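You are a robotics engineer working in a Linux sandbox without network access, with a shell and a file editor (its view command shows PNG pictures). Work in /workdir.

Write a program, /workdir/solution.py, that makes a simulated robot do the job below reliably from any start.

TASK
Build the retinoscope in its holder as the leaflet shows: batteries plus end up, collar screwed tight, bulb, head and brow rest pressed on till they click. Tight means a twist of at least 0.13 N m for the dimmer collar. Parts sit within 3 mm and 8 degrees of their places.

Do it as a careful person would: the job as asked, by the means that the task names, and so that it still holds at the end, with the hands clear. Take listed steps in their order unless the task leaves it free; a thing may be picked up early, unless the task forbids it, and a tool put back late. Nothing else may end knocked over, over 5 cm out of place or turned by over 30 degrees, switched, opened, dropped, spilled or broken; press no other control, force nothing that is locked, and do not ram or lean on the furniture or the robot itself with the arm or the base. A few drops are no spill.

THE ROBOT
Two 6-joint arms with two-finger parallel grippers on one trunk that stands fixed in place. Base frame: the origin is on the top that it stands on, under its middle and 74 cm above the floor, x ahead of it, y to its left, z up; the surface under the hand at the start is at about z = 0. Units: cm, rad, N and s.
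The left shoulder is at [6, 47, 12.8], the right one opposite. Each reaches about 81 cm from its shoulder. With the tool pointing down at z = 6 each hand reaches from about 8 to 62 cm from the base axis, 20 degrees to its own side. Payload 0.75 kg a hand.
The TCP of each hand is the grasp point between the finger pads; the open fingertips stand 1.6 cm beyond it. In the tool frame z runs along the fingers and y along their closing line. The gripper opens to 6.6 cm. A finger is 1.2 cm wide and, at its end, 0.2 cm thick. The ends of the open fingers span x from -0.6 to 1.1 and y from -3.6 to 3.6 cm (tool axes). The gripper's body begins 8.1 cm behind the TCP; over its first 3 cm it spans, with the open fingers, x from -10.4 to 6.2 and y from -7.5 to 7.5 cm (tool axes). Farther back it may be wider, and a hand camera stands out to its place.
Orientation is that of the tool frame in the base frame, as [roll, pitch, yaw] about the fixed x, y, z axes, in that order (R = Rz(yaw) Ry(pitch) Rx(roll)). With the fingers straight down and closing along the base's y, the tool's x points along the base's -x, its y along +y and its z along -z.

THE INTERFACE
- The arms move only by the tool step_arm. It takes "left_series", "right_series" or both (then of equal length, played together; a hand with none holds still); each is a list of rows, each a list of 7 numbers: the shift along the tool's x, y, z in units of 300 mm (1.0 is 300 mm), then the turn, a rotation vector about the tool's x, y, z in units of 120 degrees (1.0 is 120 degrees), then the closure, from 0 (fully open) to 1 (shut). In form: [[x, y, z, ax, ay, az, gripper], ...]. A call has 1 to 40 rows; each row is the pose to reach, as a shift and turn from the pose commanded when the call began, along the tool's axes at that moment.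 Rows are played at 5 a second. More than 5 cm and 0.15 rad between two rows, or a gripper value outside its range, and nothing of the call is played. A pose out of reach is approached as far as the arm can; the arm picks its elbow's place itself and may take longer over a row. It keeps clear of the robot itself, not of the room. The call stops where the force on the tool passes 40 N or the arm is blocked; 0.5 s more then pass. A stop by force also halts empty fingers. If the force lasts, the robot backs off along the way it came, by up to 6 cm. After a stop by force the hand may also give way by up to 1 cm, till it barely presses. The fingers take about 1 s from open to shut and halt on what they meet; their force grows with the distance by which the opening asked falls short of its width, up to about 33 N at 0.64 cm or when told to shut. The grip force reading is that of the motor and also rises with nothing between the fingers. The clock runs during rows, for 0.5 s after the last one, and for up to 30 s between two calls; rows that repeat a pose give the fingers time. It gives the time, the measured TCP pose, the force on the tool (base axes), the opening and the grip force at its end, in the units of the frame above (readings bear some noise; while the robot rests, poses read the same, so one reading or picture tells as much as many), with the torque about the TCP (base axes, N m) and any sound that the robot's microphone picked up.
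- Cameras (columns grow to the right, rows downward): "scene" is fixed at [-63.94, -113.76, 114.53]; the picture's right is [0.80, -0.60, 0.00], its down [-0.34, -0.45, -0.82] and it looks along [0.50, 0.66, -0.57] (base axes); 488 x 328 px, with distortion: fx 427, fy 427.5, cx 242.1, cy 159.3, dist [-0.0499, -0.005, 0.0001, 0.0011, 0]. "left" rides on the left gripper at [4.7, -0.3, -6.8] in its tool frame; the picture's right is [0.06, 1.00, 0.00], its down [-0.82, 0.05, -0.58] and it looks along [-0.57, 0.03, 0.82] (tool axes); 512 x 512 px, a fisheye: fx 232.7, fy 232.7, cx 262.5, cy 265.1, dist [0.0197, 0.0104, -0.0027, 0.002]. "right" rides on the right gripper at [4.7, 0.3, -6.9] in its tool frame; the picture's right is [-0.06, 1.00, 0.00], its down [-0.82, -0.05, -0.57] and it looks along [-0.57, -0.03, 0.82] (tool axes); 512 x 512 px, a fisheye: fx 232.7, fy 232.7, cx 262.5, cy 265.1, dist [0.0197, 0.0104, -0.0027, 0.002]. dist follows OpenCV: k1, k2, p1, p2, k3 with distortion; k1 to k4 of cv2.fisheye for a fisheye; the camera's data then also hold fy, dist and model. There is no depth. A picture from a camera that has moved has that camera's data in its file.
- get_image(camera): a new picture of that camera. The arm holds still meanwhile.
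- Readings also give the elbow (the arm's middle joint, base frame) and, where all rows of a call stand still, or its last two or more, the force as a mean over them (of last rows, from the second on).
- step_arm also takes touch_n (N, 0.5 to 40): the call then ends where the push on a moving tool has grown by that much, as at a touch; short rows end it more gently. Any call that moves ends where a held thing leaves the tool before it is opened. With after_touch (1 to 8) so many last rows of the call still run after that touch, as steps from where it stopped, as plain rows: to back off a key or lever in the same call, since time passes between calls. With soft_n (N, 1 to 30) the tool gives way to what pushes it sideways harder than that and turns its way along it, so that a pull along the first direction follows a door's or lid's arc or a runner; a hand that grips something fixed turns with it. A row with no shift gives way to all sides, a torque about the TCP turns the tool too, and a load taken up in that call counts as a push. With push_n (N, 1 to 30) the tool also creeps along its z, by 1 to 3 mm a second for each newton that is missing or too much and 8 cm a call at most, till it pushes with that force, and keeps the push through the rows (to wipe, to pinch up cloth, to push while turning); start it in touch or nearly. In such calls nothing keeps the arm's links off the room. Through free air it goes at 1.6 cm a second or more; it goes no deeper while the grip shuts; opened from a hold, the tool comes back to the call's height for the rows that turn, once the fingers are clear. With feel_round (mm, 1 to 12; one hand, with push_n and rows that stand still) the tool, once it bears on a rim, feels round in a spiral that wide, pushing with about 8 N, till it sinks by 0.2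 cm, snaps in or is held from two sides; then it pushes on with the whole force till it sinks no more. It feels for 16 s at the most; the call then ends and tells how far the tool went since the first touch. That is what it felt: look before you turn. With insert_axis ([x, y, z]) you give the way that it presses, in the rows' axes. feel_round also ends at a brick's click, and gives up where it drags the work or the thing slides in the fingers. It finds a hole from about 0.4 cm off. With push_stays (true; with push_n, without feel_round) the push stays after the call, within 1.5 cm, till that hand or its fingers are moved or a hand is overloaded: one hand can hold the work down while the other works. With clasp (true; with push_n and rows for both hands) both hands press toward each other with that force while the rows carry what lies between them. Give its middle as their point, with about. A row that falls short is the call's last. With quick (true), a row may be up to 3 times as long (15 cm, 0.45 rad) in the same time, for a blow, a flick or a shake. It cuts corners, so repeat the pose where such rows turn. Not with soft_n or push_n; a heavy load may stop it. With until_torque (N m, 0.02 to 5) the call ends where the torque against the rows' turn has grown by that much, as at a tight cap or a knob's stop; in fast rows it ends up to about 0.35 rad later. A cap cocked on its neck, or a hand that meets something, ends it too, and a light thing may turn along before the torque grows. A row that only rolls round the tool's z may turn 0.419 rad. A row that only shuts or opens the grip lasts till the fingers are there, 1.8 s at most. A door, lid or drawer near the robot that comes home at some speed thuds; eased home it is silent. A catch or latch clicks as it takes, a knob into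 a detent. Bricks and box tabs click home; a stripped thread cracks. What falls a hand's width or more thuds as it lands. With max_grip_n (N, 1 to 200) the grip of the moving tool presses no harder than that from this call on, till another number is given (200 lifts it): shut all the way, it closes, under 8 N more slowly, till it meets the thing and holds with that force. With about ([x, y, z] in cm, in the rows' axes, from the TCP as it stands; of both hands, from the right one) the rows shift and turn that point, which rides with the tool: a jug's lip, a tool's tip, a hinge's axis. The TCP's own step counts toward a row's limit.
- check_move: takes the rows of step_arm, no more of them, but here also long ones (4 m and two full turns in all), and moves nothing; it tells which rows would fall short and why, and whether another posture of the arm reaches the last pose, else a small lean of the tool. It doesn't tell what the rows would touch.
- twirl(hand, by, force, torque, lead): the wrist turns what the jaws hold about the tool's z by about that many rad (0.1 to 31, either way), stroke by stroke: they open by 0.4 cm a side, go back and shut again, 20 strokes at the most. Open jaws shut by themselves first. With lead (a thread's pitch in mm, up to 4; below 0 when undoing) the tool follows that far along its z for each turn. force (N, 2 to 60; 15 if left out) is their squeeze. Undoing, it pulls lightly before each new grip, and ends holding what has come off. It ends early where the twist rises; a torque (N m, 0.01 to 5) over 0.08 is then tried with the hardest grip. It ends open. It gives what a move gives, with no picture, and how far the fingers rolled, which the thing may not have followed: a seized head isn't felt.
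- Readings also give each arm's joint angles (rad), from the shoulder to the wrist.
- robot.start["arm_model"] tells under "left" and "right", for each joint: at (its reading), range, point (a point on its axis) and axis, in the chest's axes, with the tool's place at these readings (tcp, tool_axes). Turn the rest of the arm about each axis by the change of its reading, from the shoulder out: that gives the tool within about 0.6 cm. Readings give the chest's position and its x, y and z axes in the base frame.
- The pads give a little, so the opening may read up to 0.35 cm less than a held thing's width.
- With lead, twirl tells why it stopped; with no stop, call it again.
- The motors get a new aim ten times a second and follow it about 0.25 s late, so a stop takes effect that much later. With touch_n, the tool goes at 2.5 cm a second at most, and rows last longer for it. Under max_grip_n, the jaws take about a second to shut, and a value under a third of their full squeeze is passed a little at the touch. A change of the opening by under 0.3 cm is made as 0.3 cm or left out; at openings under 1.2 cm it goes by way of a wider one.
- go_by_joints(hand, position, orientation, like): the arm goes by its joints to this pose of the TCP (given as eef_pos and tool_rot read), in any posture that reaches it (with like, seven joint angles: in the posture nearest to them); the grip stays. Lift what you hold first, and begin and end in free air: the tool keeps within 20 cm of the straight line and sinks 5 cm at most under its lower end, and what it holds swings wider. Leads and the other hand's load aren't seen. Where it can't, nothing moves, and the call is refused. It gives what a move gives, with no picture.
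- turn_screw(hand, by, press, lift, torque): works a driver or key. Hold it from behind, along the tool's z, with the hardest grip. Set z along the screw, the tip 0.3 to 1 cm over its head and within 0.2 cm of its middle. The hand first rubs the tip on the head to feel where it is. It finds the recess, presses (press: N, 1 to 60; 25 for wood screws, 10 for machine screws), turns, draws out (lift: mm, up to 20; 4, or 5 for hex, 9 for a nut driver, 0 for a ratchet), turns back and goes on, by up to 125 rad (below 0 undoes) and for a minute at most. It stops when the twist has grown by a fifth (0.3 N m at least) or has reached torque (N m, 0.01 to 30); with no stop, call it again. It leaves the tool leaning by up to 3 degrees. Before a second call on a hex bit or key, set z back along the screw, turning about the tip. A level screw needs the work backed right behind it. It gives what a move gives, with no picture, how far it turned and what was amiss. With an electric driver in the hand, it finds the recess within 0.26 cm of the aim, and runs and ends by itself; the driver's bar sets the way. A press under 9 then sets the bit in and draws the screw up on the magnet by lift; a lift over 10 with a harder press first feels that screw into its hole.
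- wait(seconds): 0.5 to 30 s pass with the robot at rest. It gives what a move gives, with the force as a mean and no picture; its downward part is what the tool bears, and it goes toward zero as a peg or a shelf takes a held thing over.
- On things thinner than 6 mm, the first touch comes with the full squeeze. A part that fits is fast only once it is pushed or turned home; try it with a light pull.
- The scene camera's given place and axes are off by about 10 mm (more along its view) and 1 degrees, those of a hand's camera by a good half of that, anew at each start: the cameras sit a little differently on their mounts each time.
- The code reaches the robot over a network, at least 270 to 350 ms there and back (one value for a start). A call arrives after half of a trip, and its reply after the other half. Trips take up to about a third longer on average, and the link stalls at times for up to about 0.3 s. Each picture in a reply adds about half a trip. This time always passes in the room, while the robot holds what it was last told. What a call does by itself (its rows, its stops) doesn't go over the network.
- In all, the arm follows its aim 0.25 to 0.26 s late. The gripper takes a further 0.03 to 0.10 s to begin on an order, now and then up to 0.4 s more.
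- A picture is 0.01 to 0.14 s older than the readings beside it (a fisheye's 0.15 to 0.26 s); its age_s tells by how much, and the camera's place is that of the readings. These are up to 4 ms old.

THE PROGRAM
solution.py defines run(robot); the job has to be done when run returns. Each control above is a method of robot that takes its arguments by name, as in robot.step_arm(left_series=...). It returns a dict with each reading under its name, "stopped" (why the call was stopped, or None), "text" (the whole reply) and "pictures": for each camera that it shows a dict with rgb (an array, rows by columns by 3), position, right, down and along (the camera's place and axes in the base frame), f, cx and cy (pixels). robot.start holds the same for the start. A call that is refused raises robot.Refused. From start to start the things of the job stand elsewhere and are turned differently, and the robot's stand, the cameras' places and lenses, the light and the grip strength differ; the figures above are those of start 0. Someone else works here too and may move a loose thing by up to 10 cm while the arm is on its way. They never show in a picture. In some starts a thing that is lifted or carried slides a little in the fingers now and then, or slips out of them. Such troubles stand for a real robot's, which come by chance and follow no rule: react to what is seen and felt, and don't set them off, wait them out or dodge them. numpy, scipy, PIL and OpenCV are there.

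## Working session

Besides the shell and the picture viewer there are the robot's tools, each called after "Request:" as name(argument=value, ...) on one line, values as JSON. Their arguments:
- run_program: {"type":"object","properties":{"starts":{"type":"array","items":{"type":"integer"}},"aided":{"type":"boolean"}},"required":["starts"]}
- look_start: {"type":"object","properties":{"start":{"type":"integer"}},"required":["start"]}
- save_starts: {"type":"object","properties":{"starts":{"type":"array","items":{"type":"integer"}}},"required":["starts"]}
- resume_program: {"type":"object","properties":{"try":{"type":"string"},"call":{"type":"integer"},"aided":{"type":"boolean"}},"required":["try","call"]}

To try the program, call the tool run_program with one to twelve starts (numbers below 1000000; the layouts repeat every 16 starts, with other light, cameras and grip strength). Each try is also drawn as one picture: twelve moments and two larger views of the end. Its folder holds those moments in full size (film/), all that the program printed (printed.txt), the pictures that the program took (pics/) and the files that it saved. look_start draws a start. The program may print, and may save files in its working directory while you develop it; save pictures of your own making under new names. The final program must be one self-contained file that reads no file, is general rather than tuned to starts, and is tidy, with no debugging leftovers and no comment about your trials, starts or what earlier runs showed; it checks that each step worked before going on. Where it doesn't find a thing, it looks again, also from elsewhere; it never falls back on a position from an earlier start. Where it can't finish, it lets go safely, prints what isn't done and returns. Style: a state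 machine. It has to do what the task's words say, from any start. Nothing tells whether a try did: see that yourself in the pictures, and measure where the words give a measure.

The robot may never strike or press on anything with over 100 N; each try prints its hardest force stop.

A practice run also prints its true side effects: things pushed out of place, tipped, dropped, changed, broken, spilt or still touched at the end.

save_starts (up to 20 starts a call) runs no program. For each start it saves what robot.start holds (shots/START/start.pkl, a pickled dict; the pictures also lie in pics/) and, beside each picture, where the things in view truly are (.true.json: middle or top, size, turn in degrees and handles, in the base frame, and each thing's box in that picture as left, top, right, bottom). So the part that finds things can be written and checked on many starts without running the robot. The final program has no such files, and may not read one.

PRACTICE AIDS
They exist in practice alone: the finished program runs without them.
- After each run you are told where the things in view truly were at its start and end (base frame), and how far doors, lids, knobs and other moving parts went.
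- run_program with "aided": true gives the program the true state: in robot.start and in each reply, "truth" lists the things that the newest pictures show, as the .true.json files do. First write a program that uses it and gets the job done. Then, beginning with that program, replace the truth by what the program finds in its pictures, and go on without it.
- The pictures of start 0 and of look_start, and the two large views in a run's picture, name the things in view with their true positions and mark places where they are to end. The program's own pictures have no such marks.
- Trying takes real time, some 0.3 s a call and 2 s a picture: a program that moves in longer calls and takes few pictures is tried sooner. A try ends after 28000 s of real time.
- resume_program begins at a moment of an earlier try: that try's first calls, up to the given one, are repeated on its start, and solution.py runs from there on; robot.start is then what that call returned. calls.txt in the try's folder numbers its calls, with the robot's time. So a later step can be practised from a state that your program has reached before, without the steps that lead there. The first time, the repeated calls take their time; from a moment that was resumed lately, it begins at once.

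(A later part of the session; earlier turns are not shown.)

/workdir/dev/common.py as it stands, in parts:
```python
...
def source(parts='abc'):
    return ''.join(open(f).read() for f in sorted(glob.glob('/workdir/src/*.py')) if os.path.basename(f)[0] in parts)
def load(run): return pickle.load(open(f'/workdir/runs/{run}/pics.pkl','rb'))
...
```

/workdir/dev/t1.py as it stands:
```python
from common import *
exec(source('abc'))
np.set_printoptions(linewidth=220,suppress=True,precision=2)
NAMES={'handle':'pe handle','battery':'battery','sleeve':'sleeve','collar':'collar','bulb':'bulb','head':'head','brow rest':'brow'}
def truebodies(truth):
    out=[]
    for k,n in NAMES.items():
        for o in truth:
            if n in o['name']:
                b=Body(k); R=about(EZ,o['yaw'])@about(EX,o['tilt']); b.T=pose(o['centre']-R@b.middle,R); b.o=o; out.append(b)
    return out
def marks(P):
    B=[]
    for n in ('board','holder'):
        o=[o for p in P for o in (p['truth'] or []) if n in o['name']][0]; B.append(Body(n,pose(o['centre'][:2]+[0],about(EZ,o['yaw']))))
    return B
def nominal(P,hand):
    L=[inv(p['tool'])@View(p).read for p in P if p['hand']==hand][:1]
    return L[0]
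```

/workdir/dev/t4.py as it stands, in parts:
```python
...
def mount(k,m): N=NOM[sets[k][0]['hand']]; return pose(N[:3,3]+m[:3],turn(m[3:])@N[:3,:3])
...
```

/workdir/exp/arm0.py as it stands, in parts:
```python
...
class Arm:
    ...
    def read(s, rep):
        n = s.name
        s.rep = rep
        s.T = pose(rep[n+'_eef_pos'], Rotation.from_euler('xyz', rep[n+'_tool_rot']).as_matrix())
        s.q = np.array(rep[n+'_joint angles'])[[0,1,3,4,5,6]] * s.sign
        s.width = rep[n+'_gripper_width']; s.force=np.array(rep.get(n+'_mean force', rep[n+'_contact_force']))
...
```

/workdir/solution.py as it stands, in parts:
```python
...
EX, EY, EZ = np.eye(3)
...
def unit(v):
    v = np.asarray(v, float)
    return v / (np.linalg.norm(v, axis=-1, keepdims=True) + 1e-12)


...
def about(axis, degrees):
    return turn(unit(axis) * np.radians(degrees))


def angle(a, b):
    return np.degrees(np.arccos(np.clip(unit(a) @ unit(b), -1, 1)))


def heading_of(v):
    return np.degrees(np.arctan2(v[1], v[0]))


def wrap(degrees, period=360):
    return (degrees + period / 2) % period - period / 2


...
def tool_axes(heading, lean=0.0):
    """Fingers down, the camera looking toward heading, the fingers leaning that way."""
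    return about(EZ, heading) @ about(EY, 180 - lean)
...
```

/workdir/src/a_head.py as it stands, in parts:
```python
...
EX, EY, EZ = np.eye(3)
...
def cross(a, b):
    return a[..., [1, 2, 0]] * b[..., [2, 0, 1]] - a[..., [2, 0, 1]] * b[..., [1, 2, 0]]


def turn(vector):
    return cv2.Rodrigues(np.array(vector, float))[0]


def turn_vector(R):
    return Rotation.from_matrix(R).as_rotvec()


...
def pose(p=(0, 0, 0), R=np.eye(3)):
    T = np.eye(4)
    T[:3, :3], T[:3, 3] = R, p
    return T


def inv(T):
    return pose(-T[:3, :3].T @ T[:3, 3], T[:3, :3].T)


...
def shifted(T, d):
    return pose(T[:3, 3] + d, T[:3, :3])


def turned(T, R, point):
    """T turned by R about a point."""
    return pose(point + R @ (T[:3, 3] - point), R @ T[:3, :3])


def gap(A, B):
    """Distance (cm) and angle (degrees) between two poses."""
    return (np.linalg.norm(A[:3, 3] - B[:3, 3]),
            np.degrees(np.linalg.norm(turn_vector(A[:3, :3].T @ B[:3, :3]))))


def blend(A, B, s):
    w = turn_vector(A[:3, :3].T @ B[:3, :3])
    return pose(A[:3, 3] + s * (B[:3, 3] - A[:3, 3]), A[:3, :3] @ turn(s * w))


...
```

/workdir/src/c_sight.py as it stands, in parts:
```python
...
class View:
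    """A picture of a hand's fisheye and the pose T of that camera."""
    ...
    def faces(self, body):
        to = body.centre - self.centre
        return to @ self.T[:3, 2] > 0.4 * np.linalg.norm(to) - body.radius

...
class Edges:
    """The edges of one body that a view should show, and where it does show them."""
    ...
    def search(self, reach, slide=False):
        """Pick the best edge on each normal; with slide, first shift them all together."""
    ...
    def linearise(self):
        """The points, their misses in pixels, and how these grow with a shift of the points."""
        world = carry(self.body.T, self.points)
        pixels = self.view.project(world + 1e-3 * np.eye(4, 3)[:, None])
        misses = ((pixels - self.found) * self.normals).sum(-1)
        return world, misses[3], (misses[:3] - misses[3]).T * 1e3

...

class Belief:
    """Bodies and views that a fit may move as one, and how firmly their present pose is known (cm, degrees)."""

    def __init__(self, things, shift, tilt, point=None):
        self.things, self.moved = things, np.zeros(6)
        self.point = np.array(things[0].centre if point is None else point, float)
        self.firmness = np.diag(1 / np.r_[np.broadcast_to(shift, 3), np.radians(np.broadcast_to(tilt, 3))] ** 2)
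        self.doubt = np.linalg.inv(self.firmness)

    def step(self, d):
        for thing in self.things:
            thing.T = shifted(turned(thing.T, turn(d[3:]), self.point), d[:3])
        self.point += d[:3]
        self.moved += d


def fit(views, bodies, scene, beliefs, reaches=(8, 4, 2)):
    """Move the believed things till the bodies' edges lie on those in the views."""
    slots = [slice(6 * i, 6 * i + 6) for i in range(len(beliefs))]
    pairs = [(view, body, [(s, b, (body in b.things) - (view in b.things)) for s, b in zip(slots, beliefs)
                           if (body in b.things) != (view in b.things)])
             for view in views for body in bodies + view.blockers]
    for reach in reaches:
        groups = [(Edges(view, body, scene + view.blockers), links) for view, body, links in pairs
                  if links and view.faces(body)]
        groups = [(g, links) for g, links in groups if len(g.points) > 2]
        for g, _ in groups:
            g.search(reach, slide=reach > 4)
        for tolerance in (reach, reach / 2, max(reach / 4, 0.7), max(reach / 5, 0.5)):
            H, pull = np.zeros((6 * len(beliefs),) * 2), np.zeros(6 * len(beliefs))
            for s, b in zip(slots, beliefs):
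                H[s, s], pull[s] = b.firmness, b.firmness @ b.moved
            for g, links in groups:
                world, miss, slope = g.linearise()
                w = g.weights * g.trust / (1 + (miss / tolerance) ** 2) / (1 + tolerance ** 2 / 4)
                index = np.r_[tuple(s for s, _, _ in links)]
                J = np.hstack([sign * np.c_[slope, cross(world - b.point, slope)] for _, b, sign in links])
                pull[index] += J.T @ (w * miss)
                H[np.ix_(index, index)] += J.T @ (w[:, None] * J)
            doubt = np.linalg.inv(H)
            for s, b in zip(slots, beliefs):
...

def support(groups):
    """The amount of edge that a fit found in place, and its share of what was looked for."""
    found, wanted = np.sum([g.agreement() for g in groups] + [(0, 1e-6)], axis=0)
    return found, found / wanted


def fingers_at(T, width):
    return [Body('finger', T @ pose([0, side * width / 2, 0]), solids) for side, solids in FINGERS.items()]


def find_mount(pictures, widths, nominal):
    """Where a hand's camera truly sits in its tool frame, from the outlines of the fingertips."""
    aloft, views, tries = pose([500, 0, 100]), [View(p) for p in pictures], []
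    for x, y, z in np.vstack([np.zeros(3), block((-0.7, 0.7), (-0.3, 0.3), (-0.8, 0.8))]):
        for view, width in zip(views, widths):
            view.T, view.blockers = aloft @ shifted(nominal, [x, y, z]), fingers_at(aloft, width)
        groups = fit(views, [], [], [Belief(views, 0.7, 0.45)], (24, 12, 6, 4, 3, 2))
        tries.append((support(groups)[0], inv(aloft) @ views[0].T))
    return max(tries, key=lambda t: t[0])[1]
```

```bash
cd /workdir
python3 - <<'E'
s=open('src/c_sight.py').read()
a=s.index('class Belief:'); b=s.index('def support(')
s=s[:a]+'''class Belief:
    """Unknowns that a fit may change, how uncertain they are, and how they move bodies and views."""

    def __init__(self, doubt):
        self.doubt, self.firmness = doubt, np.linalg.inv(doubt)
        self.moved, self.links = np.zeros(len(doubt)), {}

    def link(self, things, point, basis):
        """The unknowns shift these things and turn them about point, as basis tells."""
        self.links.update({thing: (np.array(point, float), basis) for thing in things})
        return self

    def step(self, d):
        for thing, (point, basis) in self.links.items():
            motion = basis @ d
            thing.T = shifted(turned(thing.T, turn(motion[3:]), point), motion[:3])
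            point += motion[:3]
        self.moved += d


def loose(things, shift, tilt, point=None):
    """The belief that these things may be off as one, by about so many cm and degrees."""
    spread = np.r_[np.broadcast_to(shift, 3), np.radians(np.broadcast_to(tilt, 3))]
    return Belief(np.diag(spread ** 2)).link(things, things[0].centre if point is None else point, np.eye(6))


def fit(views, bodies, scene, beliefs, reaches=(8, 4, 2)):
    """Change the beliefs till the bodies' edges lie on those in the views."""
    ends = np.cumsum([len(b.moved) for b in beliefs])
    slots = [slice(end - len(b.moved), end) for end, b in zip(ends, beliefs)]
    pairs = []
    for view in views:
        for body in bodies + view.blockers:
            links = [(s, sign, *b.links[thing]) for s, b in zip(slots, beliefs) for thing, sign in ((body, 1), (view, -1))
                     if thing in b.links and not (body in b.links and view in b.links and b.links[body][1] is b.links[view][1])]
            if links and view.faces(body):
                pairs.append((view, body, links))
    for reach in reaches:
        groups = [(Edges(view, body, scene + view.blockers), links) for view, body, links in pairs]
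        groups = [(g, links) for g, links in groups if len(g.points) > 2]
        for g, _ in groups:
            g.search(reach, slide=reach > 4)
        for tolerance in (reach, reach / 2, max(reach / 4, 0.7), max(reach / 5, 0.5)):
            H, pull = np.zeros((ends[-1], ends[-1])), np.zeros(ends[-1])
            for s, b in zip(slots, beliefs):
                H[s, s], pull[s] = b.firmness, b.firmness @ b.moved
            for g, links in groups:
                world, miss, slope = g.linearise()
                w = g.weights * g.trust / (1 + (miss / tolerance) ** 2) / (1 + tolerance ** 2 / 4)
                terms = [(s, sign * np.c_[slope, cross(world - point, slope)] @ basis) for s, sign, point, basis in links]
                for s, J in terms:
                    pull[s] += J.T @ (w * miss)
                    for s2, J2 in terms:
                        H[s, s2] += J.T @ (w[:, None] * J2)
            doubt = np.linalg.inv(H)
            for s, b in zip(slots, beliefs):
                b.step(-doubt[s] @ pull)
                b.doubt = doubt[s, s]
    return [g for g, _ in groups]


'''+s[b:]
s=s.replace("[Belief(views, 0.7, 0.45)]","[loose(views, 0.7, 0.45)]")
open('src/c_sight.py','w').write(s)
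E
cat > src/d_hand.py <<'E'


# ---------------------------------------------------------------- arms

UPPER, FORE, HAND, OPEN = np.array([6.0, 0, 30]), 30.0, 19.97, 6.6
GIVE = np.array([13, 6.3, 5.3, 27, 11, 0]) * 1e-3       # rad that a joint trails for each N m
DRAG = np.array([[0.07, 0.9, 0.85, 0.06, 0.17, 0],      # N m of friction, turning forward and back
                 [0.07, 1.8, 1.1, 0.06, 0.17, 0]])
FLAWS = np.r_[[0.03] * 6, 0.3, 0.25, 0.15, [0.005] * 3, [0.1] * 3, [0.004] * 3, 0.002, 0.005, 0.015, 0.015]


def nudged(T, motion):
    return pose(T[:3, 3] + motion[:3], turn(motion[3:]) @ T[:3, :3])


class Hand:
    """One arm: its kinematics, the learnt errors of its readings, and what it holds."""

    def __init__(self, robot, name):
        self.robot, self.name = robot, name
        model = robot.start['arm_model'][name]
        joints = [0, 1, 3, 4, 5, 6]
        self.shoulder = np.array(model['point'][1]) + robot.start['chest position']
        self.signs = np.ones(6) if name == 'right' else np.array([-1, 1, 1, -1, 1, -1.0])
        self.limits = np.array(model['range'])[joints]
        self.flaws, self.doubt = np.zeros(len(FLAWS)), np.diag(FLAWS ** 2)
        self.closure, self.load, self.hold = 0.0, None, None
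        self.note(robot.start)
        self.nominal = inv(self.reading) @ View(robot.start['pictures'][name]).read
        self.mount = self.nominal

    def note(self, reply):
        """Take in the readings of a reply."""
        def value(key):
            return np.array(reply[f'{self.name}_{key}'], float)
        self.reading = pose(value('eef_pos'), Rotation.from_euler('xyz', value('tool_rot')).as_matrix())
        self.q = value('joint angles')[[0, 1, 3, 4, 5, 6]] * self.signs
        self.width, self.torque = float(value('gripper_width')), value('ft_torque')
        self.force = value('mean force' if f'{self.name}_mean force' in reply else 'contact_force')
        self.update()

    def update(self):
        self.T = self.true(self.reading, self.q)
        if self.load:
            self.load.T = self.T @ self.hold

    def chain(self, q):
        """The joints' axes, a point on each, and the tool's pose."""
        A = turn(EZ * q[0])
        B, C = A @ turn(EY * q[1]), A @ turn(EY * (q[1] + q[2]))
        D = C @ turn(EZ * q[3])
        E = D @ turn(EY * q[4])
        elbow = self.shoulder + B @ UPPER
        wrist = elbow + FORE * C[:, 2]
        return (np.array([EZ, A[:, 1], A[:, 1], C[:, 2], D[:, 1], E[:, 2]]),
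                np.array([self.shoulder, self.shoulder, elbow, wrist, wrist, wrist]),
                pose(wrist + HAND * E[:, 2], E @ turn(EZ * q[5])))

    def jacobian(self, q):
        axes, points, T = self.chain(q)
        return np.c_[cross(axes, T[:3, 3] - points), axes].T

    def solve(self, T, near):
        """The joint angles for a pose as read, nearest to those given; and the reach that is left."""
        w = T[:3, 3] - HAND * T[:3, 2] - self.shoulder
        upper, crook, span = np.hypot(UPPER[0], UPPER[2]), np.arctan2(UPPER[0], UPPER[2]), np.linalg.norm(w)
        bend = np.arccos(np.clip((span ** 2 - upper ** 2 - FORE ** 2) / (2 * upper * FORE), -1, 1))
        rise = np.arctan2(np.hypot(w[0], w[1]), w[2]) - np.arctan2(FORE * np.sin(bend), upper + FORE * np.cos(bend))
        waist = np.arctan2(w[1], w[0])
        M = (turn(EZ * waist) @ turn(EY * (rise + bend))).T @ T[:3, :3]
        both = [np.array([waist, rise - crook, bend + crook, np.arctan2(s * M[1, 2], s * M[0, 2]),
                          s * np.arccos(np.clip(M[2, 2], -1, 1)), np.arctan2(s * M[2, 1], -s * M[2, 0])]) for s in (1, -1)]
        return min(both, key=lambda q: abs(q - near)[3]), upper + FORE - span

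    def flaw_basis(self, q):
        """How each kind of error in the arm shifts and turns the tool."""
        axes, points, T = self.chain(q)
        p, R, none = T[:3, 3], T[:3, :3], np.zeros((3, 3))
        J = np.c_[cross(axes, p - points), axes].T
        centres = np.array([(points[1] + points[2]) / 2, (points[2] + points[3]) / 2, points[3] + R @ [-1, 0, 6]])
        sag = [0.08 * cross(-EZ, axes[j]) @ (centres[min(j, 3) - 1:] - points[j]).sum(0) for j in (1, 2, 3, 4)]
        return np.block([[J[:3], R, none, np.eye(3), cross(np.eye(3), p - self.shoulder).T, J[:3, 1:5] * sag],
                         [J[3:], none, R, none, np.eye(3), J[3:, 1:5] * sag]])

    def true(self, reading, q):
        return nudged(reading, self.flaw_basis(q) @ self.flaws)

    def joints(self, T, near=None):
        """The joint angles that truly bring the tool to T, and the reach that is left."""
        q, spare = self.solve(T, self.q if near is None else near)
        for _ in range(3):
            q, spare = self.solve(nudged(T, -self.flaw_basis(q) @ self.flaws), q)
        return q, spare

    def lag(self):
        """How far each joint's aim is ahead of it, from the motors' torques."""
        axes, points, _ = self.chain(self.q)
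        torques = np.r_[cross(axes[:3], points[3] - points[:3]) @ self.force / 100, axes[3:] @ self.torque]
        return -GIVE * torques

    def rows(self, path, ahead=True):
        """Rows that lead the joints along a path, each aim ahead of its joint by what friction takes."""
        start, _ = self.solve(self.reading, self.q)
        lag, trail, rows = self.lag(), start.copy(), []
        aim = nudged(self.reading, self.jacobian(start) @ lag)
        for q in path:
            if ahead:
                lag = np.where(q > trail + 0.0015, np.maximum(lag, GIVE * DRAG[0]), lag)
                lag = np.where(q < trail - 0.0015, np.minimum(lag, -GIVE * DRAG[1]), lag)
                trail = np.clip(trail, q - 0.0015, q + 0.0015)
            D = inv(aim) @ nudged(self.chain(q)[2], self.jacobian(q) @ lag)
            rows.append(np.r_[D[:3, 3] / 30, turn_vector(D[:3, :3]) / np.radians(120), self.closure].tolist())
        return rows

    def call(self, rows, **options):
        reply = self.robot.step_arm(**{self.name + '_series': rows}, **options)
        self.note(reply)
        return reply

    def follow(self, path, rest=2, **options):
        """Go along a path of joint angles, and rest for some rows."""
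        path = list(path) + [path[-1]] * rest
        while True:
            reply, path = self.call(self.rows(path[:40]), **options), path[40:]
            if reply['stopped'] or not path:
                return reply

    def line(self, T, step=2.0, start=None):
        """The joint angles along a straight move."""
        A, q = (self.T, self.q) if start is None else start
        length, twist = gap(A, T)
        count, path = int(max(length / step, twist / (2.5 * step))) + 1, []
        for k in range(count):
            q, _ = self.joints(blend(A, T, (k + 1) / count), q)
            path.append(q)
        return path

    def sweep(self, q0, q1, step=2.8):
        """The joint angles along a move by the joints, easing in and out."""
        poses = [self.chain(q0 + (q1 - q0) * s)[2] for s in np.linspace(0, 1, 9)]
        rate = max(max(d / step, a / (2.2 * step)) for d, a in map(gap, poses, poses[1:])) * 8
        count = int(max(rate, abs(q1 - q0).max() / 0.15)) + 1
        shares = np.cumsum([0.5] + [1] * (count - 1) + [0.5]) / count
        return [q0 + (q1 - q0) * s for s in shares]

    def move(self, T, step=2.0, **options):
        return self.follow(self.line(T, step), **options)

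    def settle(self, T, within=0.08, tries=5):
        """Creep up on a pose till the readings say that it is reached."""
        for _ in range(tries):
            length, twist = gap(self.T, T)
            if length < within and twist < 6 * within:
                break
            self.move(T, step=max(length / 2.5, 0.15))

    def grip(self, width, force=200, rest=1):
        self.closure = float(np.clip(1 - width / OPEN, 0, 1))
        return self.call([[0] * 6 + [self.closure]] * (1 + rest), max_grip_n=force)

    def picture(self):
        return self.robot.get_image(camera=self.name)['pictures'][self.name]

    def view(self, picture):
        view = View(picture)
        self.reading = view.read @ inv(self.nominal)
        self.update()
        view.T, view.blockers = self.T @ self.mount, fingers_at(self.T, self.width)
        view.hand, view.tool, view.basis = self, self.T, self.flaw_basis(self.q)
        return view
E
cat > dev/t9.py <<'E'
from t1 import *
exec(source('d'))
class R: start=pickle.load(open('shots/3/start.pkl','rb'))
for n in ('left','right'):
    h=Hand(R,n); print(gap(h.chain(h.q)[2],h.reading),h.solve(h.reading,h.q)[0]-h.q)
    h.flaws=np.random.randn(22)*FLAWS; h.update(); T=shifted(h.T,[1,2,-3]); t=time.time(); q,s=h.joints(T); print(time.time()-t,gap(h.true(h.chain(q)[2],q),T),s)
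    print(np.array(h.rows(h.line(T)))*30)
E
python3 dev/t9.py
```

```text
(np.float64(0.09813905667704312), np.float64(0.1577292439589149)) [-0.   -0.01  0.01  0.   -0.01 -0.  ]
0.0028226375579833984 (np.float64(7.957902085972682e-05), np.float64(0.00022098057121092986)) 3.348687278796703
[[-0.56  1.12  1.02  0.11 -0.11  0.01  0.  ]
 [-1.09  2.07  2.57  0.1  -0.12  0.04  0.  ]]
(np.float64(0.024131239356420184), np.float64(0.1704381994011405)) [ 0. -0.  0. -0. -0. -0.]
0.000885009765625 (np.float64(0.0002514325265252657), np.float64(0.0002560403352299457)) 15.925074388833295
[[-0.55  0.95  1.78  0.09  0.08 -0.02  0.  ]
 [-1.02  1.88  3.3   0.13  0.05 -0.04  0.  ]]
```

```bash
cd /workdir; cat > exp/lab.py <<'E'

import pickle, time
np.set_printoptions(linewidth=200, suppress=True, precision=2)
NAMES={'handle':'pe handle','battery':'battery','sleeve':'sleeve','collar':'collar','bulb':'bulb','head':'head','brow rest':'brow'}
def said(r):
    t=r['text'].split('truth')[0]
    return ' | '.join(l for l in t.split('\n') if l and not l.startswith(('left_','right_','chest','clock','left joints','right joints')))
class Lab:
    def __init__(s, robot):
        s.robot=robot; s.L,s.R=Hand(robot,'left'),Hand(robot,'right'); s.pics=[]; s.truth={}; s.parts={}
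        s.mast=Body('mast',pose()); s.tell(robot.start)
    def tell(s,r):
        T=r.get('truth') or []
        for n in {o['name'] for o in T}: s.truth[n]=[o for o in T if o['name']==n]
    def tr(s,k): return [v for n,v in s.truth.items() if NAMES.get(k,k) in n][0]
    def show(s,k): return ' '.join('%s|%d,%d'%(o['centre'],o['yaw'],o['tilt']) for o in s.tr(k))
    def snap(s,h,tag=''):
        r=s.robot.get_image(camera=h.name); s.tell(r); p=r['pictures'][h.name]; v=h.view(p)
        v.rec=dict(p,tag=tag,hand=h.name,tool=h.reading.copy(),q=h.q.copy(),width=h.width,truth=r.get('truth'),force=h.force,mount=h.mount,T=v.T.copy()); s.pics.append(v.rec)
        return v
    def save(s):
        pickle.dump(s.pics,open('pics.pkl','wb'))
        for h in (s.L,s.R): h.robot=None
        pickle.dump({h.name:(h.flaws,h.doubt,h.mount,h.closure) for h in (s.L,s.R)}|{'B':[(b.kind,b.T) for b in s.scene[1:]]},open('state.pkl','wb'))
        for h in (s.L,s.R): h.robot=s.robot
    def restore(s,run):
        D=pickle.load(open(f'/workdir/runs/{run}/state.pkl','rb'))
        for h in (s.L,s.R): h.flaws,h.doubt,h.mount,h.closure=D[h.name]; h.update()
        B=[Body(k,T) for k,T in D['B']]; s.board,s.holder=B[:2]; s.scene=[s.mast]+B
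        for b in B[2:]: s.parts.setdefault(b.kind,[]).append(b)
    def go(s,h,T,near=None):
        q,spare=h.joints(T,near)
        if spare<0.2 or (q<h.limits[:,0]).any() or (q>h.limits[:,1]).any(): print('UNREACHABLE',h.name,T[:3,3],q,spare); raise SystemError
        r=h.follow(h.sweep(h.q,q))
        if r['stopped'] or gap(h.T,T)[0]>1.2: print('GO',h.name,gap(h.T,T),said(r))
    def aim(s,h,target,heading,lean,dist):
        Rm=tool_axes(heading,lean); eye=np.array(target)-dist*Rm@unit([-0.45,0,0.89])
        s.go(h,pose(eye-Rm@h.mount[:3,3],Rm))
    def survey(s):
        V=[]
        for h,plan in ((s.L,(([18,4,0],-40,10,26),([18,2,0],-110,15,24),([18,-3,0],-80,25,24))),(s.R,(([15,-12,0],40,0,25),([17,0,0],85,15,24),([14,-14,0],120,0,25),([14,-16,0],75,-10,24)))):
            pics=[];w=[]
            for i,a in enumerate(plan):
                s.aim(h,*a)
                if i==1: h.grip(3.0)
                v=s.snap(h,'survey'); V.append(v); pics.append(v.rec); w.append(h.width); v.width=h.width
                if i==1: h.grip(OPEN)
            h.mount=find_mount(pics,w,h.nominal)
            if h is s.L: s.go(h,pose([26,28,26],tool_axes(-50,0)))
        for n in ('board','holder'):
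            o=s.tr(n)[0]; setattr(s,n,Body(n,pose(o['centre'][:2]+[0],about(EZ,o['yaw']))))
        s.scene=[s.mast,s.board,s.holder]
        for k in NAMES:
            for o in s.tr(k):
                b=Body(k); R=about(EZ,o['yaw'])@about(EX,o['tilt']); b.T=pose(o['centre']-R@b.middle,R); s.parts.setdefault(k,[]).append(b); s.scene.append(b)
        for v in V: v.T=v.tool@v.hand.mount
        B=[Belief(h.doubt) for h in (s.L,s.R)]
        for v in V: B[v.hand is s.R].link([v]+v.blockers,v.tool[:3,3],v.basis)
        X=[loose([v]+v.blockers,0.04,0.1) for v in V]
        G=fit(V,[s.board,s.holder],s.scene,B+X+[loose([b],(0.04,0.04,1e-3),(1e-2,1e-2,0.5)) for b in (s.board,s.holder)],(28,20,12,8,4,3,2))
        for h,b in zip((s.L,s.R),B): h.flaws+=b.moved; h.doubt=b.doubt; h.update()
        for v in V: v.rec['T']=v.T.copy(); v.rec['scene']=[(b.kind,b.T.copy()) for b in s.scene]
        print('survey',[round(support([g for g in G if g.view is v])[1],2) for v in V])
    def look(s,hands,free,tag='',marks=None,reaches=(8,4,2)):
        V=[s.snap(h,tag) for h in hands]; B=[]
        for h,v in zip(hands,V):
            B.append(Belief(h.doubt+np.diag(np.r_[[0]*9,[0.0015]*3,[0.04]*3,[0]*7]**2)).link([v]+v.blockers+([h.load] if h.load else []),h.T[:3,3],v.basis))
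        for v in V:
            o=s.R if v.hand is s.L else s.L
            v.blockers=v.blockers+[Body('palm',o.T,PALM+[LENS_BLOCK])]+[Body('x',f.T,f.solids) for f in fingers_at(o.T,o.width)]
        X=[loose(*f) for f in free]; bodies=[s.board,s.holder]+[b for f in free for b in f[0] if b not in (s.board,s.holder)]
        G=fit(V,bodies,s.scene,B+X,reaches)
        for h,b in zip(hands,B):
            before=h.T; held=h.load.T if h.load else None
            h.flaws+=b.moved; h.doubt=b.doubt; h.update()
            if h.load: h.hold=inv(h.T)@held; h.update()
            print('  look',tag,h.name,'arm moved',np.array(gap(before,h.T)))
        for f,x in zip(free,X):
            b=f[0][0]; print('   ',b.kind,'moved',x.moved[:3],np.degrees(x.moved[3:]),'sup',np.array(support([g for g in G if g.body is b])),'at',b.centre,'tilt %.1f'%angle(b.axis,EZ),'truth',s.show(b.kind))
        for v in V: v.rec['T']=v.T.copy(); v.rec['scene']=[(b.kind,b.T.copy()) for b in s.scene]
    def pick(s,h,b,T,opening,force=200):
        h.grip(opening); s.go(h,T@pose([0,0,-7])); s.look([h],[([b],0.3,2)],'pre '+b.kind)
        return
    def state(s,h,r,tag=''):
        print(' ',tag,h.name,'t',r['clock'],'p',h.T[:3,3],'F',h.force,'M',h.torque,'w',h.width,'g',r[h.name+'_grip_force'],said(r))
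    def take(s,h,b,grasp,opening,force=200,rise=5):
        """grasp: tool pose in the part's frame"""
        h.grip(opening); s.go(h,shifted(b.T@grasp,[0,0,7])); s.look([h],[([b],0.3,2)],'pre '+b.kind)
        T=b.T@grasp; h.move(T@pose([0,0,-2.5])); h.move(T,step=1); h.settle(T,0.1,3); print('  grasp miss',h.T[:3,3]-T[:3,3],gap(h.T,T)[1])
        r=h.grip(0,force,3); s.state(h,r,'shut')
        h.load,h.hold=b,inv(h.T)@b.T
        r=h.move(shifted(h.T,[0,0,1.5]),step=0.6); r=h.move(shifted(h.T,[0,0,rise-1.5])); s.state(h,r,'lifted')
    def carry_to(s,h,goal): s.go(h,goal@inv(h.hold))
    def drop(s,h,opening,back=4):
        h.load=None; r=h.grip(opening,200,2); s.state(h,r,'opened'); h.move(h.T@pose([0,0,-back]),step=1.5)
    def feel(s,h,**kw):
        down=h.reading[:3,:3].T@(h.reading[:3,:3]@h.T[:3,:3].T@-EZ)
        r=h.call([[0]*6+[h.closure]]*kw.pop('n',3),insert_axis=down.tolist(),**kw); s.state(h,r,'feel'); return r
E
cat > exp/e8.py <<'E'
def run(robot):
    s=Lab(robot); L,R=s.L,s.R
    try:
        s.survey()
        b=s.parts['handle'][0]
        g=inv(b.T)@pose(b.T[:3,3]+[0,0,9.2],tool_axes(80,30))
        s.take(R,b,g,5.5,rise=6)
        yaw=heading_of(b.T[:3,0]); yaw+=wrap(heading_of(s.holder.T[:3,0])-yaw,60)
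        goal=pose(s.holder.T[:3,3],about(EZ,yaw))
        s.carry_to(R,shifted(goal,[0,0,6.0]))
        s.aim(L,s.holder.T[:3,3]+[0,0,5],-100,25,19)
        s.look([L,R],[([b],0.3,2),([s.holder],(0.1,0.1,0.001),(0.01,0.01,0.5))],'above')
        goal=pose(s.holder.T[:3,3],about(EZ,yaw))
        T=shifted(goal,[0,0,3.9])@inv(R.hold); R.move(T,step=0.7); R.settle(T)
        s.look([L,R],[([b],0.1,1)],'near')
        T=shifted(goal,[0,0,3.9])@inv(R.hold); R.settle(T); print('miss',R.T[:3,3]-T[:3,3])
        r=R.move(shifted(T,[0,0,-3]),step=0.25,touch_n=4); s.state(R,r,'down'); print(b.T[:3,3]-goal[:3,3])
        s.look([L],[([b],0.1,1)],'down')
        s.feel(R,push_n=8,feel_round=3); print(b.T[:3,3]-goal[:3,3])
        s.look([L],[([b],0.1,1)],'felt')
        s.drop(R,5.5)
        s.look([L,R],[([b],0.3,2),([s.holder],(0.1,0.1,0.001),(0.01,0.01,0.5))],'left')
    finally: s.save()
E
cat src/*.py exp/lab.py exp/e8.py > solution.py
```

```text
(no output)
```

Request:
run_program(starts=[3], aided=true)

```text
start 3: the program crashed; ended at 60 s after 30 calls; force stops 0; side effects: none; picture: runs/010_start3/film.png
truly, at the start (base frame, cm): handle holder middle [15.2, 1.3, 1.7], turned -160.0 degrees; retinoscope handle middle [18.5, -13.0, 6.2], turned -90.0 degrees; battery middle [5.6, -19.3, 3.3], turned 145.0 degrees; battery middle [12.6, -25.1, 3.3], turned -50.0 degrees; focusing sleeve middle [12.5, -19.1, 2.3], turned 90.0 degrees; dimmer collar middle [18.5, -19.0, 2.3], turned -90.0 degrees; retinoscope bulb middle [10.6, -15.7, 1.4], turned -134.0 degrees; retinoscope head middle [18.6, -25.0, 4.2], turned -90.0 degrees; brow rest middle [6.6, -24.6, 1.8], turned -90.0 degrees; retinoscope leaflet middle [54.1, -5.3, 13.3],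 turned -86.0 degrees; retinoscope board middle [12.5, -19.1, 1.4], turned -90.0 degrees
truly, at the end (base frame, cm): handle holder middle [15.2, 1.3, 1.7], turned -160.0 degrees; retinoscope handle middle [19.8, -7.6, 2.3], turned 108.0 degrees; battery middle [5.6, -19.3, 3.3], turned 145.0 degrees; battery middle [12.6, -25.1, 3.3], turned -50.0 degrees; focusing sleeve middle [12.5, -19.1, 2.3], turned 90.0 degrees; dimmer collar middle [18.5, -19.0, 2.3], turned -90.0 degrees; retinoscope bulb middle [10.6, -15.7, 1.4], turned -134.0 degrees; retinoscope head middle [18.6, -25.0, 4.2], turned -90.0 degrees; brow rest middle [6.6, -24.6, 1.8], turned -90.0 degrees; retinoscope board middle [12.5, -19.1, 1.4], turned -90.0 degrees; orange t-shirt middle [30.2, 43.7, 2.8], its own corners (two of the hem, then the upper outer ends) [[23.9, 45.5, 0.2], [26.7, 36.8, 0.2], [29.8, 34.1, 0.1], [25.8, 51.9, 0.1]], the middle of its top edge [40.1, 41.6, 0.2], 20% lying open; retinoscope leaflet middle [54.1, -5.3, 13.3], turned -86.0 degrees
survey [np.float64(0.56), np.float64(0.55), np.float64(0.48), np.float64(0.54), np.float64(0.54), np.float64(0.54), np.float64(0.51)]
  look pre handle right arm moved [0.05 0.06]
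    handle moved [-0.04  0.44  0.17] [ 0.1  -0.08 -0.03] sup [7.24 0.12] at [19.76 -7.16  2.47] tilt 97.9 truth [19.8, -7.6, 2.3]|108,98
  grasp miss [-0.02  0.04  0.06] 0.35220633776160043
  shut right t 56.2 p [14.66 -8.75 12.63] F [-0.26  1.09 -5.7 ] M [ 0.24  0.01 -0.06] w 0.0 g 23.1 
  lifted right t 59.9 p [14.66 -8.85 18.36] F [-0.5   1.45 -6.17] M [ 0.2  -0.19 -0.01] w 0.0 g 22.9 
UNREACHABLE right [6.02 2.98 4.71] [ 1.94  1.06  1.44  1.45 -1.91 -1.94] 11.29884151503866
Traceback (most recent call last):
  File "solution.py", line 813, in run
    s.carry_to(R,shifted(goal,[0,0,6.0]))
    ~~~~~~~~~~^^^^^^^^^^^^^^^^^^^^^^^^^^^
  File "solution.py", line 798, in carry_to
    def carry_to(s,h,goal): s.go(h,goal@inv(h.hold))
                            ~~~~^^^^^^^^^^^^^^^^^^^^
  File "solution.py", line 738, in go
    if spare<0.2 or (q<h.limits[:,0]).any() or (q>h.limits[:,1]).any(): print('UNREACHABLE',h.name,T[:3,3],q,spare); raise SystemError
                                                                                                                     ^^^^^^^^^^^^^^^^^
SystemError
```

View /workdir/runs/010_start3/film.png

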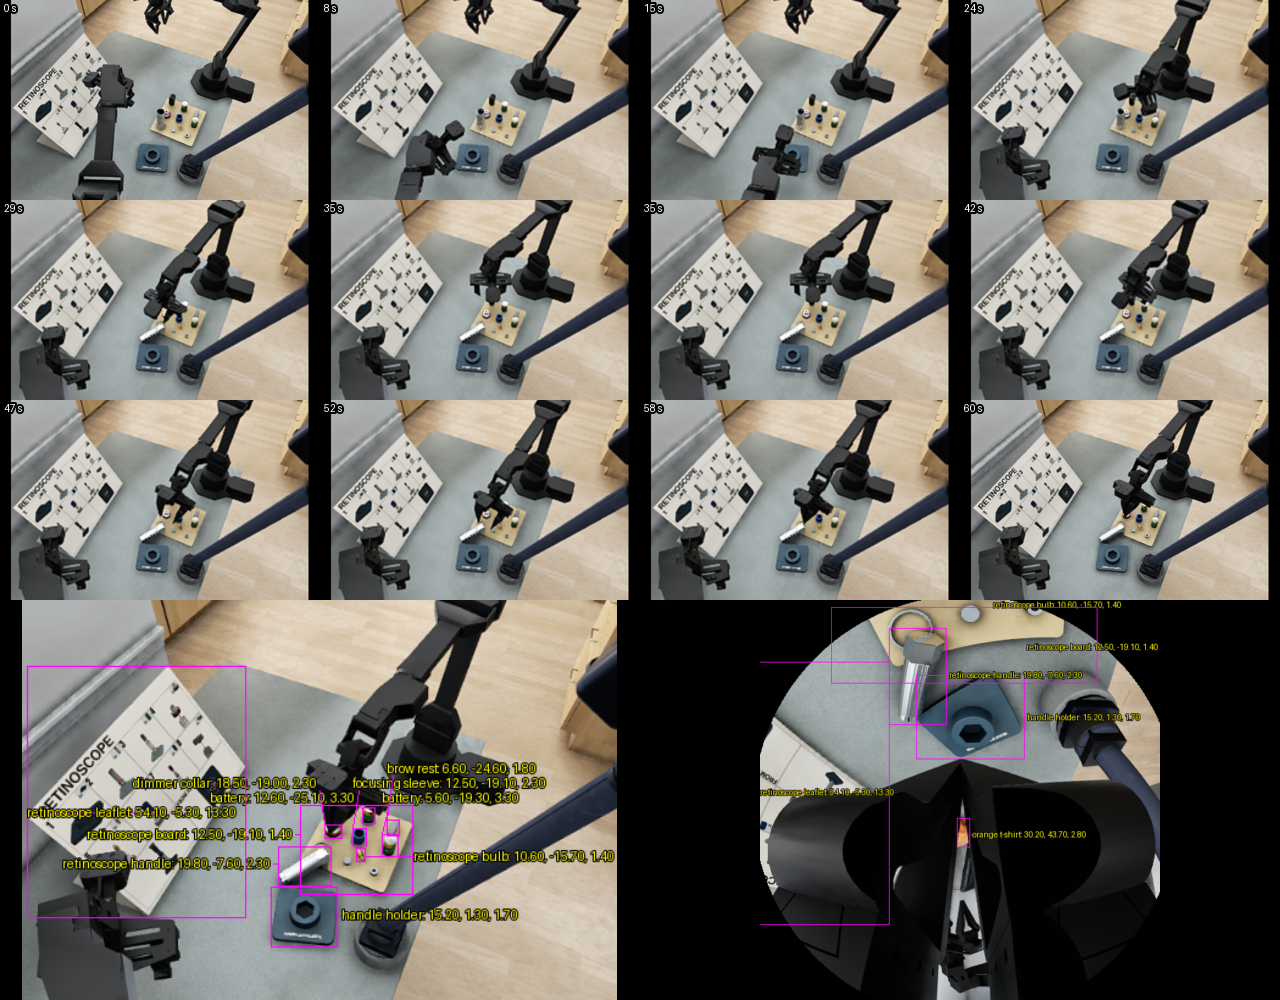

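```bash
cd /workdir; python3 -c "
import pickle
for p in pickle.load(open('runs/010_start3/pics.pkl','rb')): print(p['tag'],p['hand'],p['tool'][:3,3].round(1),[(o['centre'],o['tilt']) for o in p['truth'] if 'pe handle' in o['name']])"
```

```text
survey left [10.7 10.4 15. ] [([18.5, -13.0, 6.2], 0)]
survey left [21.4 11.1 12.6] [([18.5, -13.0, 6.2], 0)]
survey left [16.4  8.5 10.6] [([18.5, -13.0, 6.2], 0)]
survey right [ 10.2 -16.5  15.5] [([18.5, -13.0, 6.2], 0)]
survey right [16.5 -9.3 13.1] [([19.8, -7.6, 2.3], 98)]
survey right [ 17.4 -19.6  15.7] [([19.8, -7.6, 2.3], 98)]
survey right [ 13.4 -19.4  15.4] [([19.8, -7.6, 2.3], 98)]
pre handle right [14.3 -9.6 19.4] [([19.8, -7.6, 2.3], 98)]
```

```bash
cd /workdir; python3 - <<'E'
s=open('exp/lab.py').read()
s=s.replace("((s.L,(([18,4,0],-40,10,26),([18,2,0],-110,15,24),([18,-3,0],-80,25,24))),(s.R,(([15,-12,0],40,0,25),([17,0,0],85,15,24),([14,-14,0],120,0,25),([14,-16,0],75,-10,24))))",
"((s.L,(([22,4,0],-50,10,28),([18,2,0],-110,15,29),([18,-3,0],-80,25,33))),(s.R,(([17,-12,0],45,0,28),([17,0,0],85,15,31),([14,-14,0],120,0,28),([14,-16,0],75,-10,27))))")
s=s.replace("[round(support([g for g in G if g.view is v])[1],2) for v in V]","np.array([support([g for g in G if g.view is v])[1] for v in V])")
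open('exp/lab.py','w').write(s)
E
cat src/*.py exp/lab.py exp/e8.py > solution.py
```

```text
(no output)
```

Request:
run_program(starts=[3], aided=true)

```text
start 3: the program ran to its end; ended at 108 s after 52 calls; force stops 1, the hardest at 40 N; side effects: none; picture: runs/011_start3/film.png
truly, at the start (base frame, cm): handle holder middle [15.2, 1.3, 1.7], turned -160.0 degrees; retinoscope handle middle [18.5, -13.0, 6.2], turned -90.0 degrees; battery middle [5.6, -19.3, 3.3], turned 145.0 degrees; battery middle [12.6, -25.1, 3.3], turned -50.0 degrees; focusing sleeve middle [12.5, -19.1, 2.3], turned 90.0 degrees; dimmer collar middle [18.5, -19.0, 2.3], turned -90.0 degrees; retinoscope bulb middle [10.6, -15.7, 1.4], turned -134.0 degrees; retinoscope head middle [18.6, -25.0, 4.2], turned -90.0 degrees; brow rest middle [6.6, -24.6, 1.8], turned -90.0 degrees; retinoscope leaflet middle [54.1, -5.3, 13.3], turned -86.0 degrees; retinoscope board middle [12.5, -19.1, 1.4], turned -90.0 degrees
truly, at the end (base frame, cm): handle holder middle [15.2, 1.3, 1.7], turned -160.0 degrees; retinoscope handle middle [15.2, -0.2, 7.9], turned -100.0 degrees; battery middle [5.6, -19.3, 3.3], turned 145.0 degrees; battery middle [12.6, -25.1, 3.3], turned -50.0 degrees; focusing sleeve middle [12.5, -19.1, 2.3], turned 90.0 degrees; dimmer collar middle [18.5, -19.0, 2.3], turned -90.0 degrees; retinoscope head middle [18.6, -25.0, 4.2], turned -90.0 degrees; brow rest middle [6.6, -24.6, 1.8], turned -90.0 degrees; retinoscope board middle [12.5, -19.1, 1.4], turned -90.0 degrees; orange t-shirt middle [30.2, 43.7, 2.8], its own corners (two of the hem, then the upper outer ends) [[23.9, 45.5, 0.2], [26.7, 36.8, 0.2], [29.8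, 34.1, 0.1], [25.8, 51.9, 0.1]], the middle of its top edge [40.1, 41.6, 0.2], 20% lying open; retinoscope leaflet middle [54.1, -5.3, 13.3], turned -86.0 degrees
 0.55 0.58 0.54]
  look pre handle right arm moved [0.03 0.05]
    handle moved [ 0.   -0.07 -0.18] [-0.54  0.5  -0.19] sup [47.98  0.56] at [ 18.5  -13.07   6.02] tilt 0.7 truth [18.5, -13.0, 6.2]|-90,0
  grasp miss [-0.02  0.04  0.05] 0.2501878350133893
  shut right t 50.3 p [ 18.5  -12.97   9.85] F [-0.16 -2.45  4.31] M [-0.1   0.2   0.01] w 3.12 g 32.7 
  lifted right t 54.0 p [ 18.43 -13.22  15.79] F [ 0.02  1.43 -7.39] M [ 0.19 -0.17 -0.01] w 3.12 g 33.0 
GO left (np.float64(3.325370869990511), np.float64(6.909120059337384)) 
  look above left arm moved [0.05 0.14]
  look above right arm moved [0.05 0.01]
    handle moved [0.05 0.18 0.09] [ 0.29  0.02 -0.14] sup [63.13  0.37] at [14.68  0.95 10.83] tilt 1.9 truth [14.7, 1.0, 11.0]|-102,1
    holder moved [-0.04 -0.01  0.  ] [-0.    0.   -0.04] sup [127.16   0.44] at [15.16  1.29  1.73] tilt 0.0 truth [15.2, 1.3, 1.7]|-160,0
  look near left arm moved [0.06 0.06]
  look near right arm moved [0.06 0.06]
    handle moved [-0.   -0.01  0.01] [-0.03 -0.4   0.11] sup [64.14  0.36] at [15.12  0.88  8.87] tilt 0.7 truth [15.1, 0.9, 9.0]|-99,1
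miss [-0.05  0.04  0.15]
  down right t 83.9 p [15.13  1.29 13.22] F [0.8 3.8 1.4] M [-0.18  0.05 -0.06] w 3.12 g 32.6 stops so far: 1, the hardest at 40 N | stopped in row 1 (right hand): the force on the tool changed by as much as was asked; the commanded pose now lies on the row's line, as far along as the tool got
[0.03 0.12 4.1 ]
  look down left arm moved [0.03 0.05]
    handle moved [-0.01 -0.04  0.11] [-0.31  0.11 -0.02] sup [22.35  0.34] at [15.16  1.34  9.61] tilt 0.1 truth [15.2, 1.3, 9.7]|-99,1
  feel right t 102.9 p [15.18  1.38 12.1 ] F [0.72 0.77 9.91] M [0.33 0.19 0.03] w 3.08 g 33.1 the right tool went since the first touch: [0.02, -0.15, -0.18] | stops so far: 1, the hardest at 40 N
[0.08 0.63 2.99]
  look felt left arm moved [0.03 0.05]
    handle moved [-0.03 -0.    0.08] [-0.04  0.22  0.01] sup [16.39  0.3 ] at [15.19  1.64  8.47] tilt 2.8 truth [15.1, 1.4, 8.7]|-97,2
  opened right t 105.3 p [14.96  0.78 11.32] F [0.55 1.93 3.72] M [ 0.23 -0.1   0.03] w 5.47 g 0.1 stops so far: 1, the hardest at 40 N
  look left left arm moved [0.03 0.06]
  look left right arm moved [0.03 0.04]
    handle moved [ 0.25 -0.23  0.07] [0.09 0.59 0.09] sup [23.85  0.14] at [15.44  1.41  8.54] tilt 2.9 truth [15.2, -0.2, 7.9]|-100,18
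    holder moved [-0.   -0.01  0.  ] [-0.   -0.    0.06] sup [119.42   0.35] at [15.16  1.28  1.73] tilt 0.0 truth [15.2, 1.3, 1.7]|-160,0
```

```bash
cd /workdir; cat runs/011_start3/calls.txt | tr '\n' ';'; python3 - <<'E'
s=open('exp/lab.py').read()
s=s.replace('''    def __init__(s, robot):
        s.robot=robot; s.L,s.R=Hand(robot,'left'),Hand(robot,'right'); s.pics=[]; s.truth={}; s.parts={}
''','''    def __init__(s, robot, run=None):
        s.robot=robot; s.pics=[]; s.truth={}; s.parts={}
        if run:
            print([k for k in robot.start if k in('arm_model','pictures','truth')])
            class F: start=pickle.load(open(f'/workdir/shots/{run.split("start")[1]}/start.pkl','rb'))
            s.L,s.R=Hand(F,'left'),Hand(F,'right')
            for h in (s.L,s.R): h.robot=robot; h.note(robot.start)
            s.mast=Body('mast',pose()); s.restore(run); s.tell(robot.start); return
        s.L,s.R=Hand(robot,'left'),Hand(robot,'right')
''')
s=s.replace('''    def go(s,h,T''','''    def adopt(s,h,b,k=0):
        s.snap(h); o=s.tr(b.kind)[k]; R=about(EZ,o['yaw'])@about(EX,o['tilt']); b.T=pose(o['centre']-R@b.middle,R); h.load,h.hold=b,inv(h.T)@b.T; h.closure=1.0
    def go(s,h,T''')
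open('exp/lab.py','w').write(s)
E
cat > exp/e9.py <<'E'
def run(robot):
    s=Lab(robot,'011_start3'); L,R=s.L,s.R
    try:
        b=s.parts['handle'][0]; s.adopt(R,b)
        s.look([R],[([b],0.3,2)],'above')
        yaw=heading_of(b.T[:3,0]); yaw+=wrap(heading_of(s.holder.T[:3,0])-yaw,60)
        goal=pose(s.holder.T[:3,3],about(EZ,yaw))
        def rep(tag,z): 
            print(tag,'bottom miss',b.T[:3,3]-goal[:3,3]-[0,0,z],'rot',np.degrees(turn_vector(b.T[:3,:3]@goal[:3,:3].T)),'F',R.force,'M',R.torque)
        for z in (5.5,5.5,5.5,4.2,4.2,4.2,6,6,4.0,4.0,4.0,4.0):
            R.move(shifted(goal,[0,0,z])@inv(R.hold),step=0.4); rep(z,z)
        for z in (3.7,3.4,3.1,2.8,2.4,2.0,1.5,1.0,0.5):
            R.move(shifted(goal,[0,0,z])@inv(R.hold),step=0.2); rep(z,z)
            if R.force[2]>12: break
        s.look([R],[([b],0.1,1)],'down')
    finally: s.save()
E
cat src/*.py exp/lab.py exp/e9.py > solution.py
```

```text
1 3.5 s step_arm;2 3.9 s get_image;3 7.7 s step_arm;4 9.5 s step_arm;5 9.9 s get_image;6 12.1 s step_arm;7 14.7 s step_arm;8 15.1 s get_image;9 19.1 s step_arm;10 23.1 s step_arm;11 23.5 s get_image;12 26.7 s step_arm;13 28.6 s step_arm;14 28.9 s get_image;15 30.7 s step_arm;16 33.5 s step_arm;17 33.9 s get_image;18 37.1 s step_arm;19 37.4 s get_image;20 41.0 s step_arm;21 44.0 s step_arm;22 44.3 s get_image;23 46.4 s step_arm;24 48.2 s step_arm;25 50.3 s step_arm;26 52.1 s step_arm;27 54.0 s step_arm;28 56.6 s step_arm;29 60.2 s step_arm;30 60.6 s get_image;31 61.1 s get_image;32 63.2 s step_arm;33 65.3 s step_arm;34 67.3 s step_arm;35 69.2 s step_arm;36 70.8 s step_arm;37 72.8 s step_arm;38 73.2 s get_image;39 73.6 s get_image;40 75.8 s step_arm;41 77.4 s step_arm;42 79.0 s step_arm;43 80.9 s step_arm;44 82.5 s step_arm;45 83.9 s step_arm;46 84.2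 s get_image;47 102.9 s step_arm;48 103.2 s get_image;49 105.3 s step_arm;50 107.2 s step_arm;51 107.6 s get_image;52 108.1 s get_image;
```

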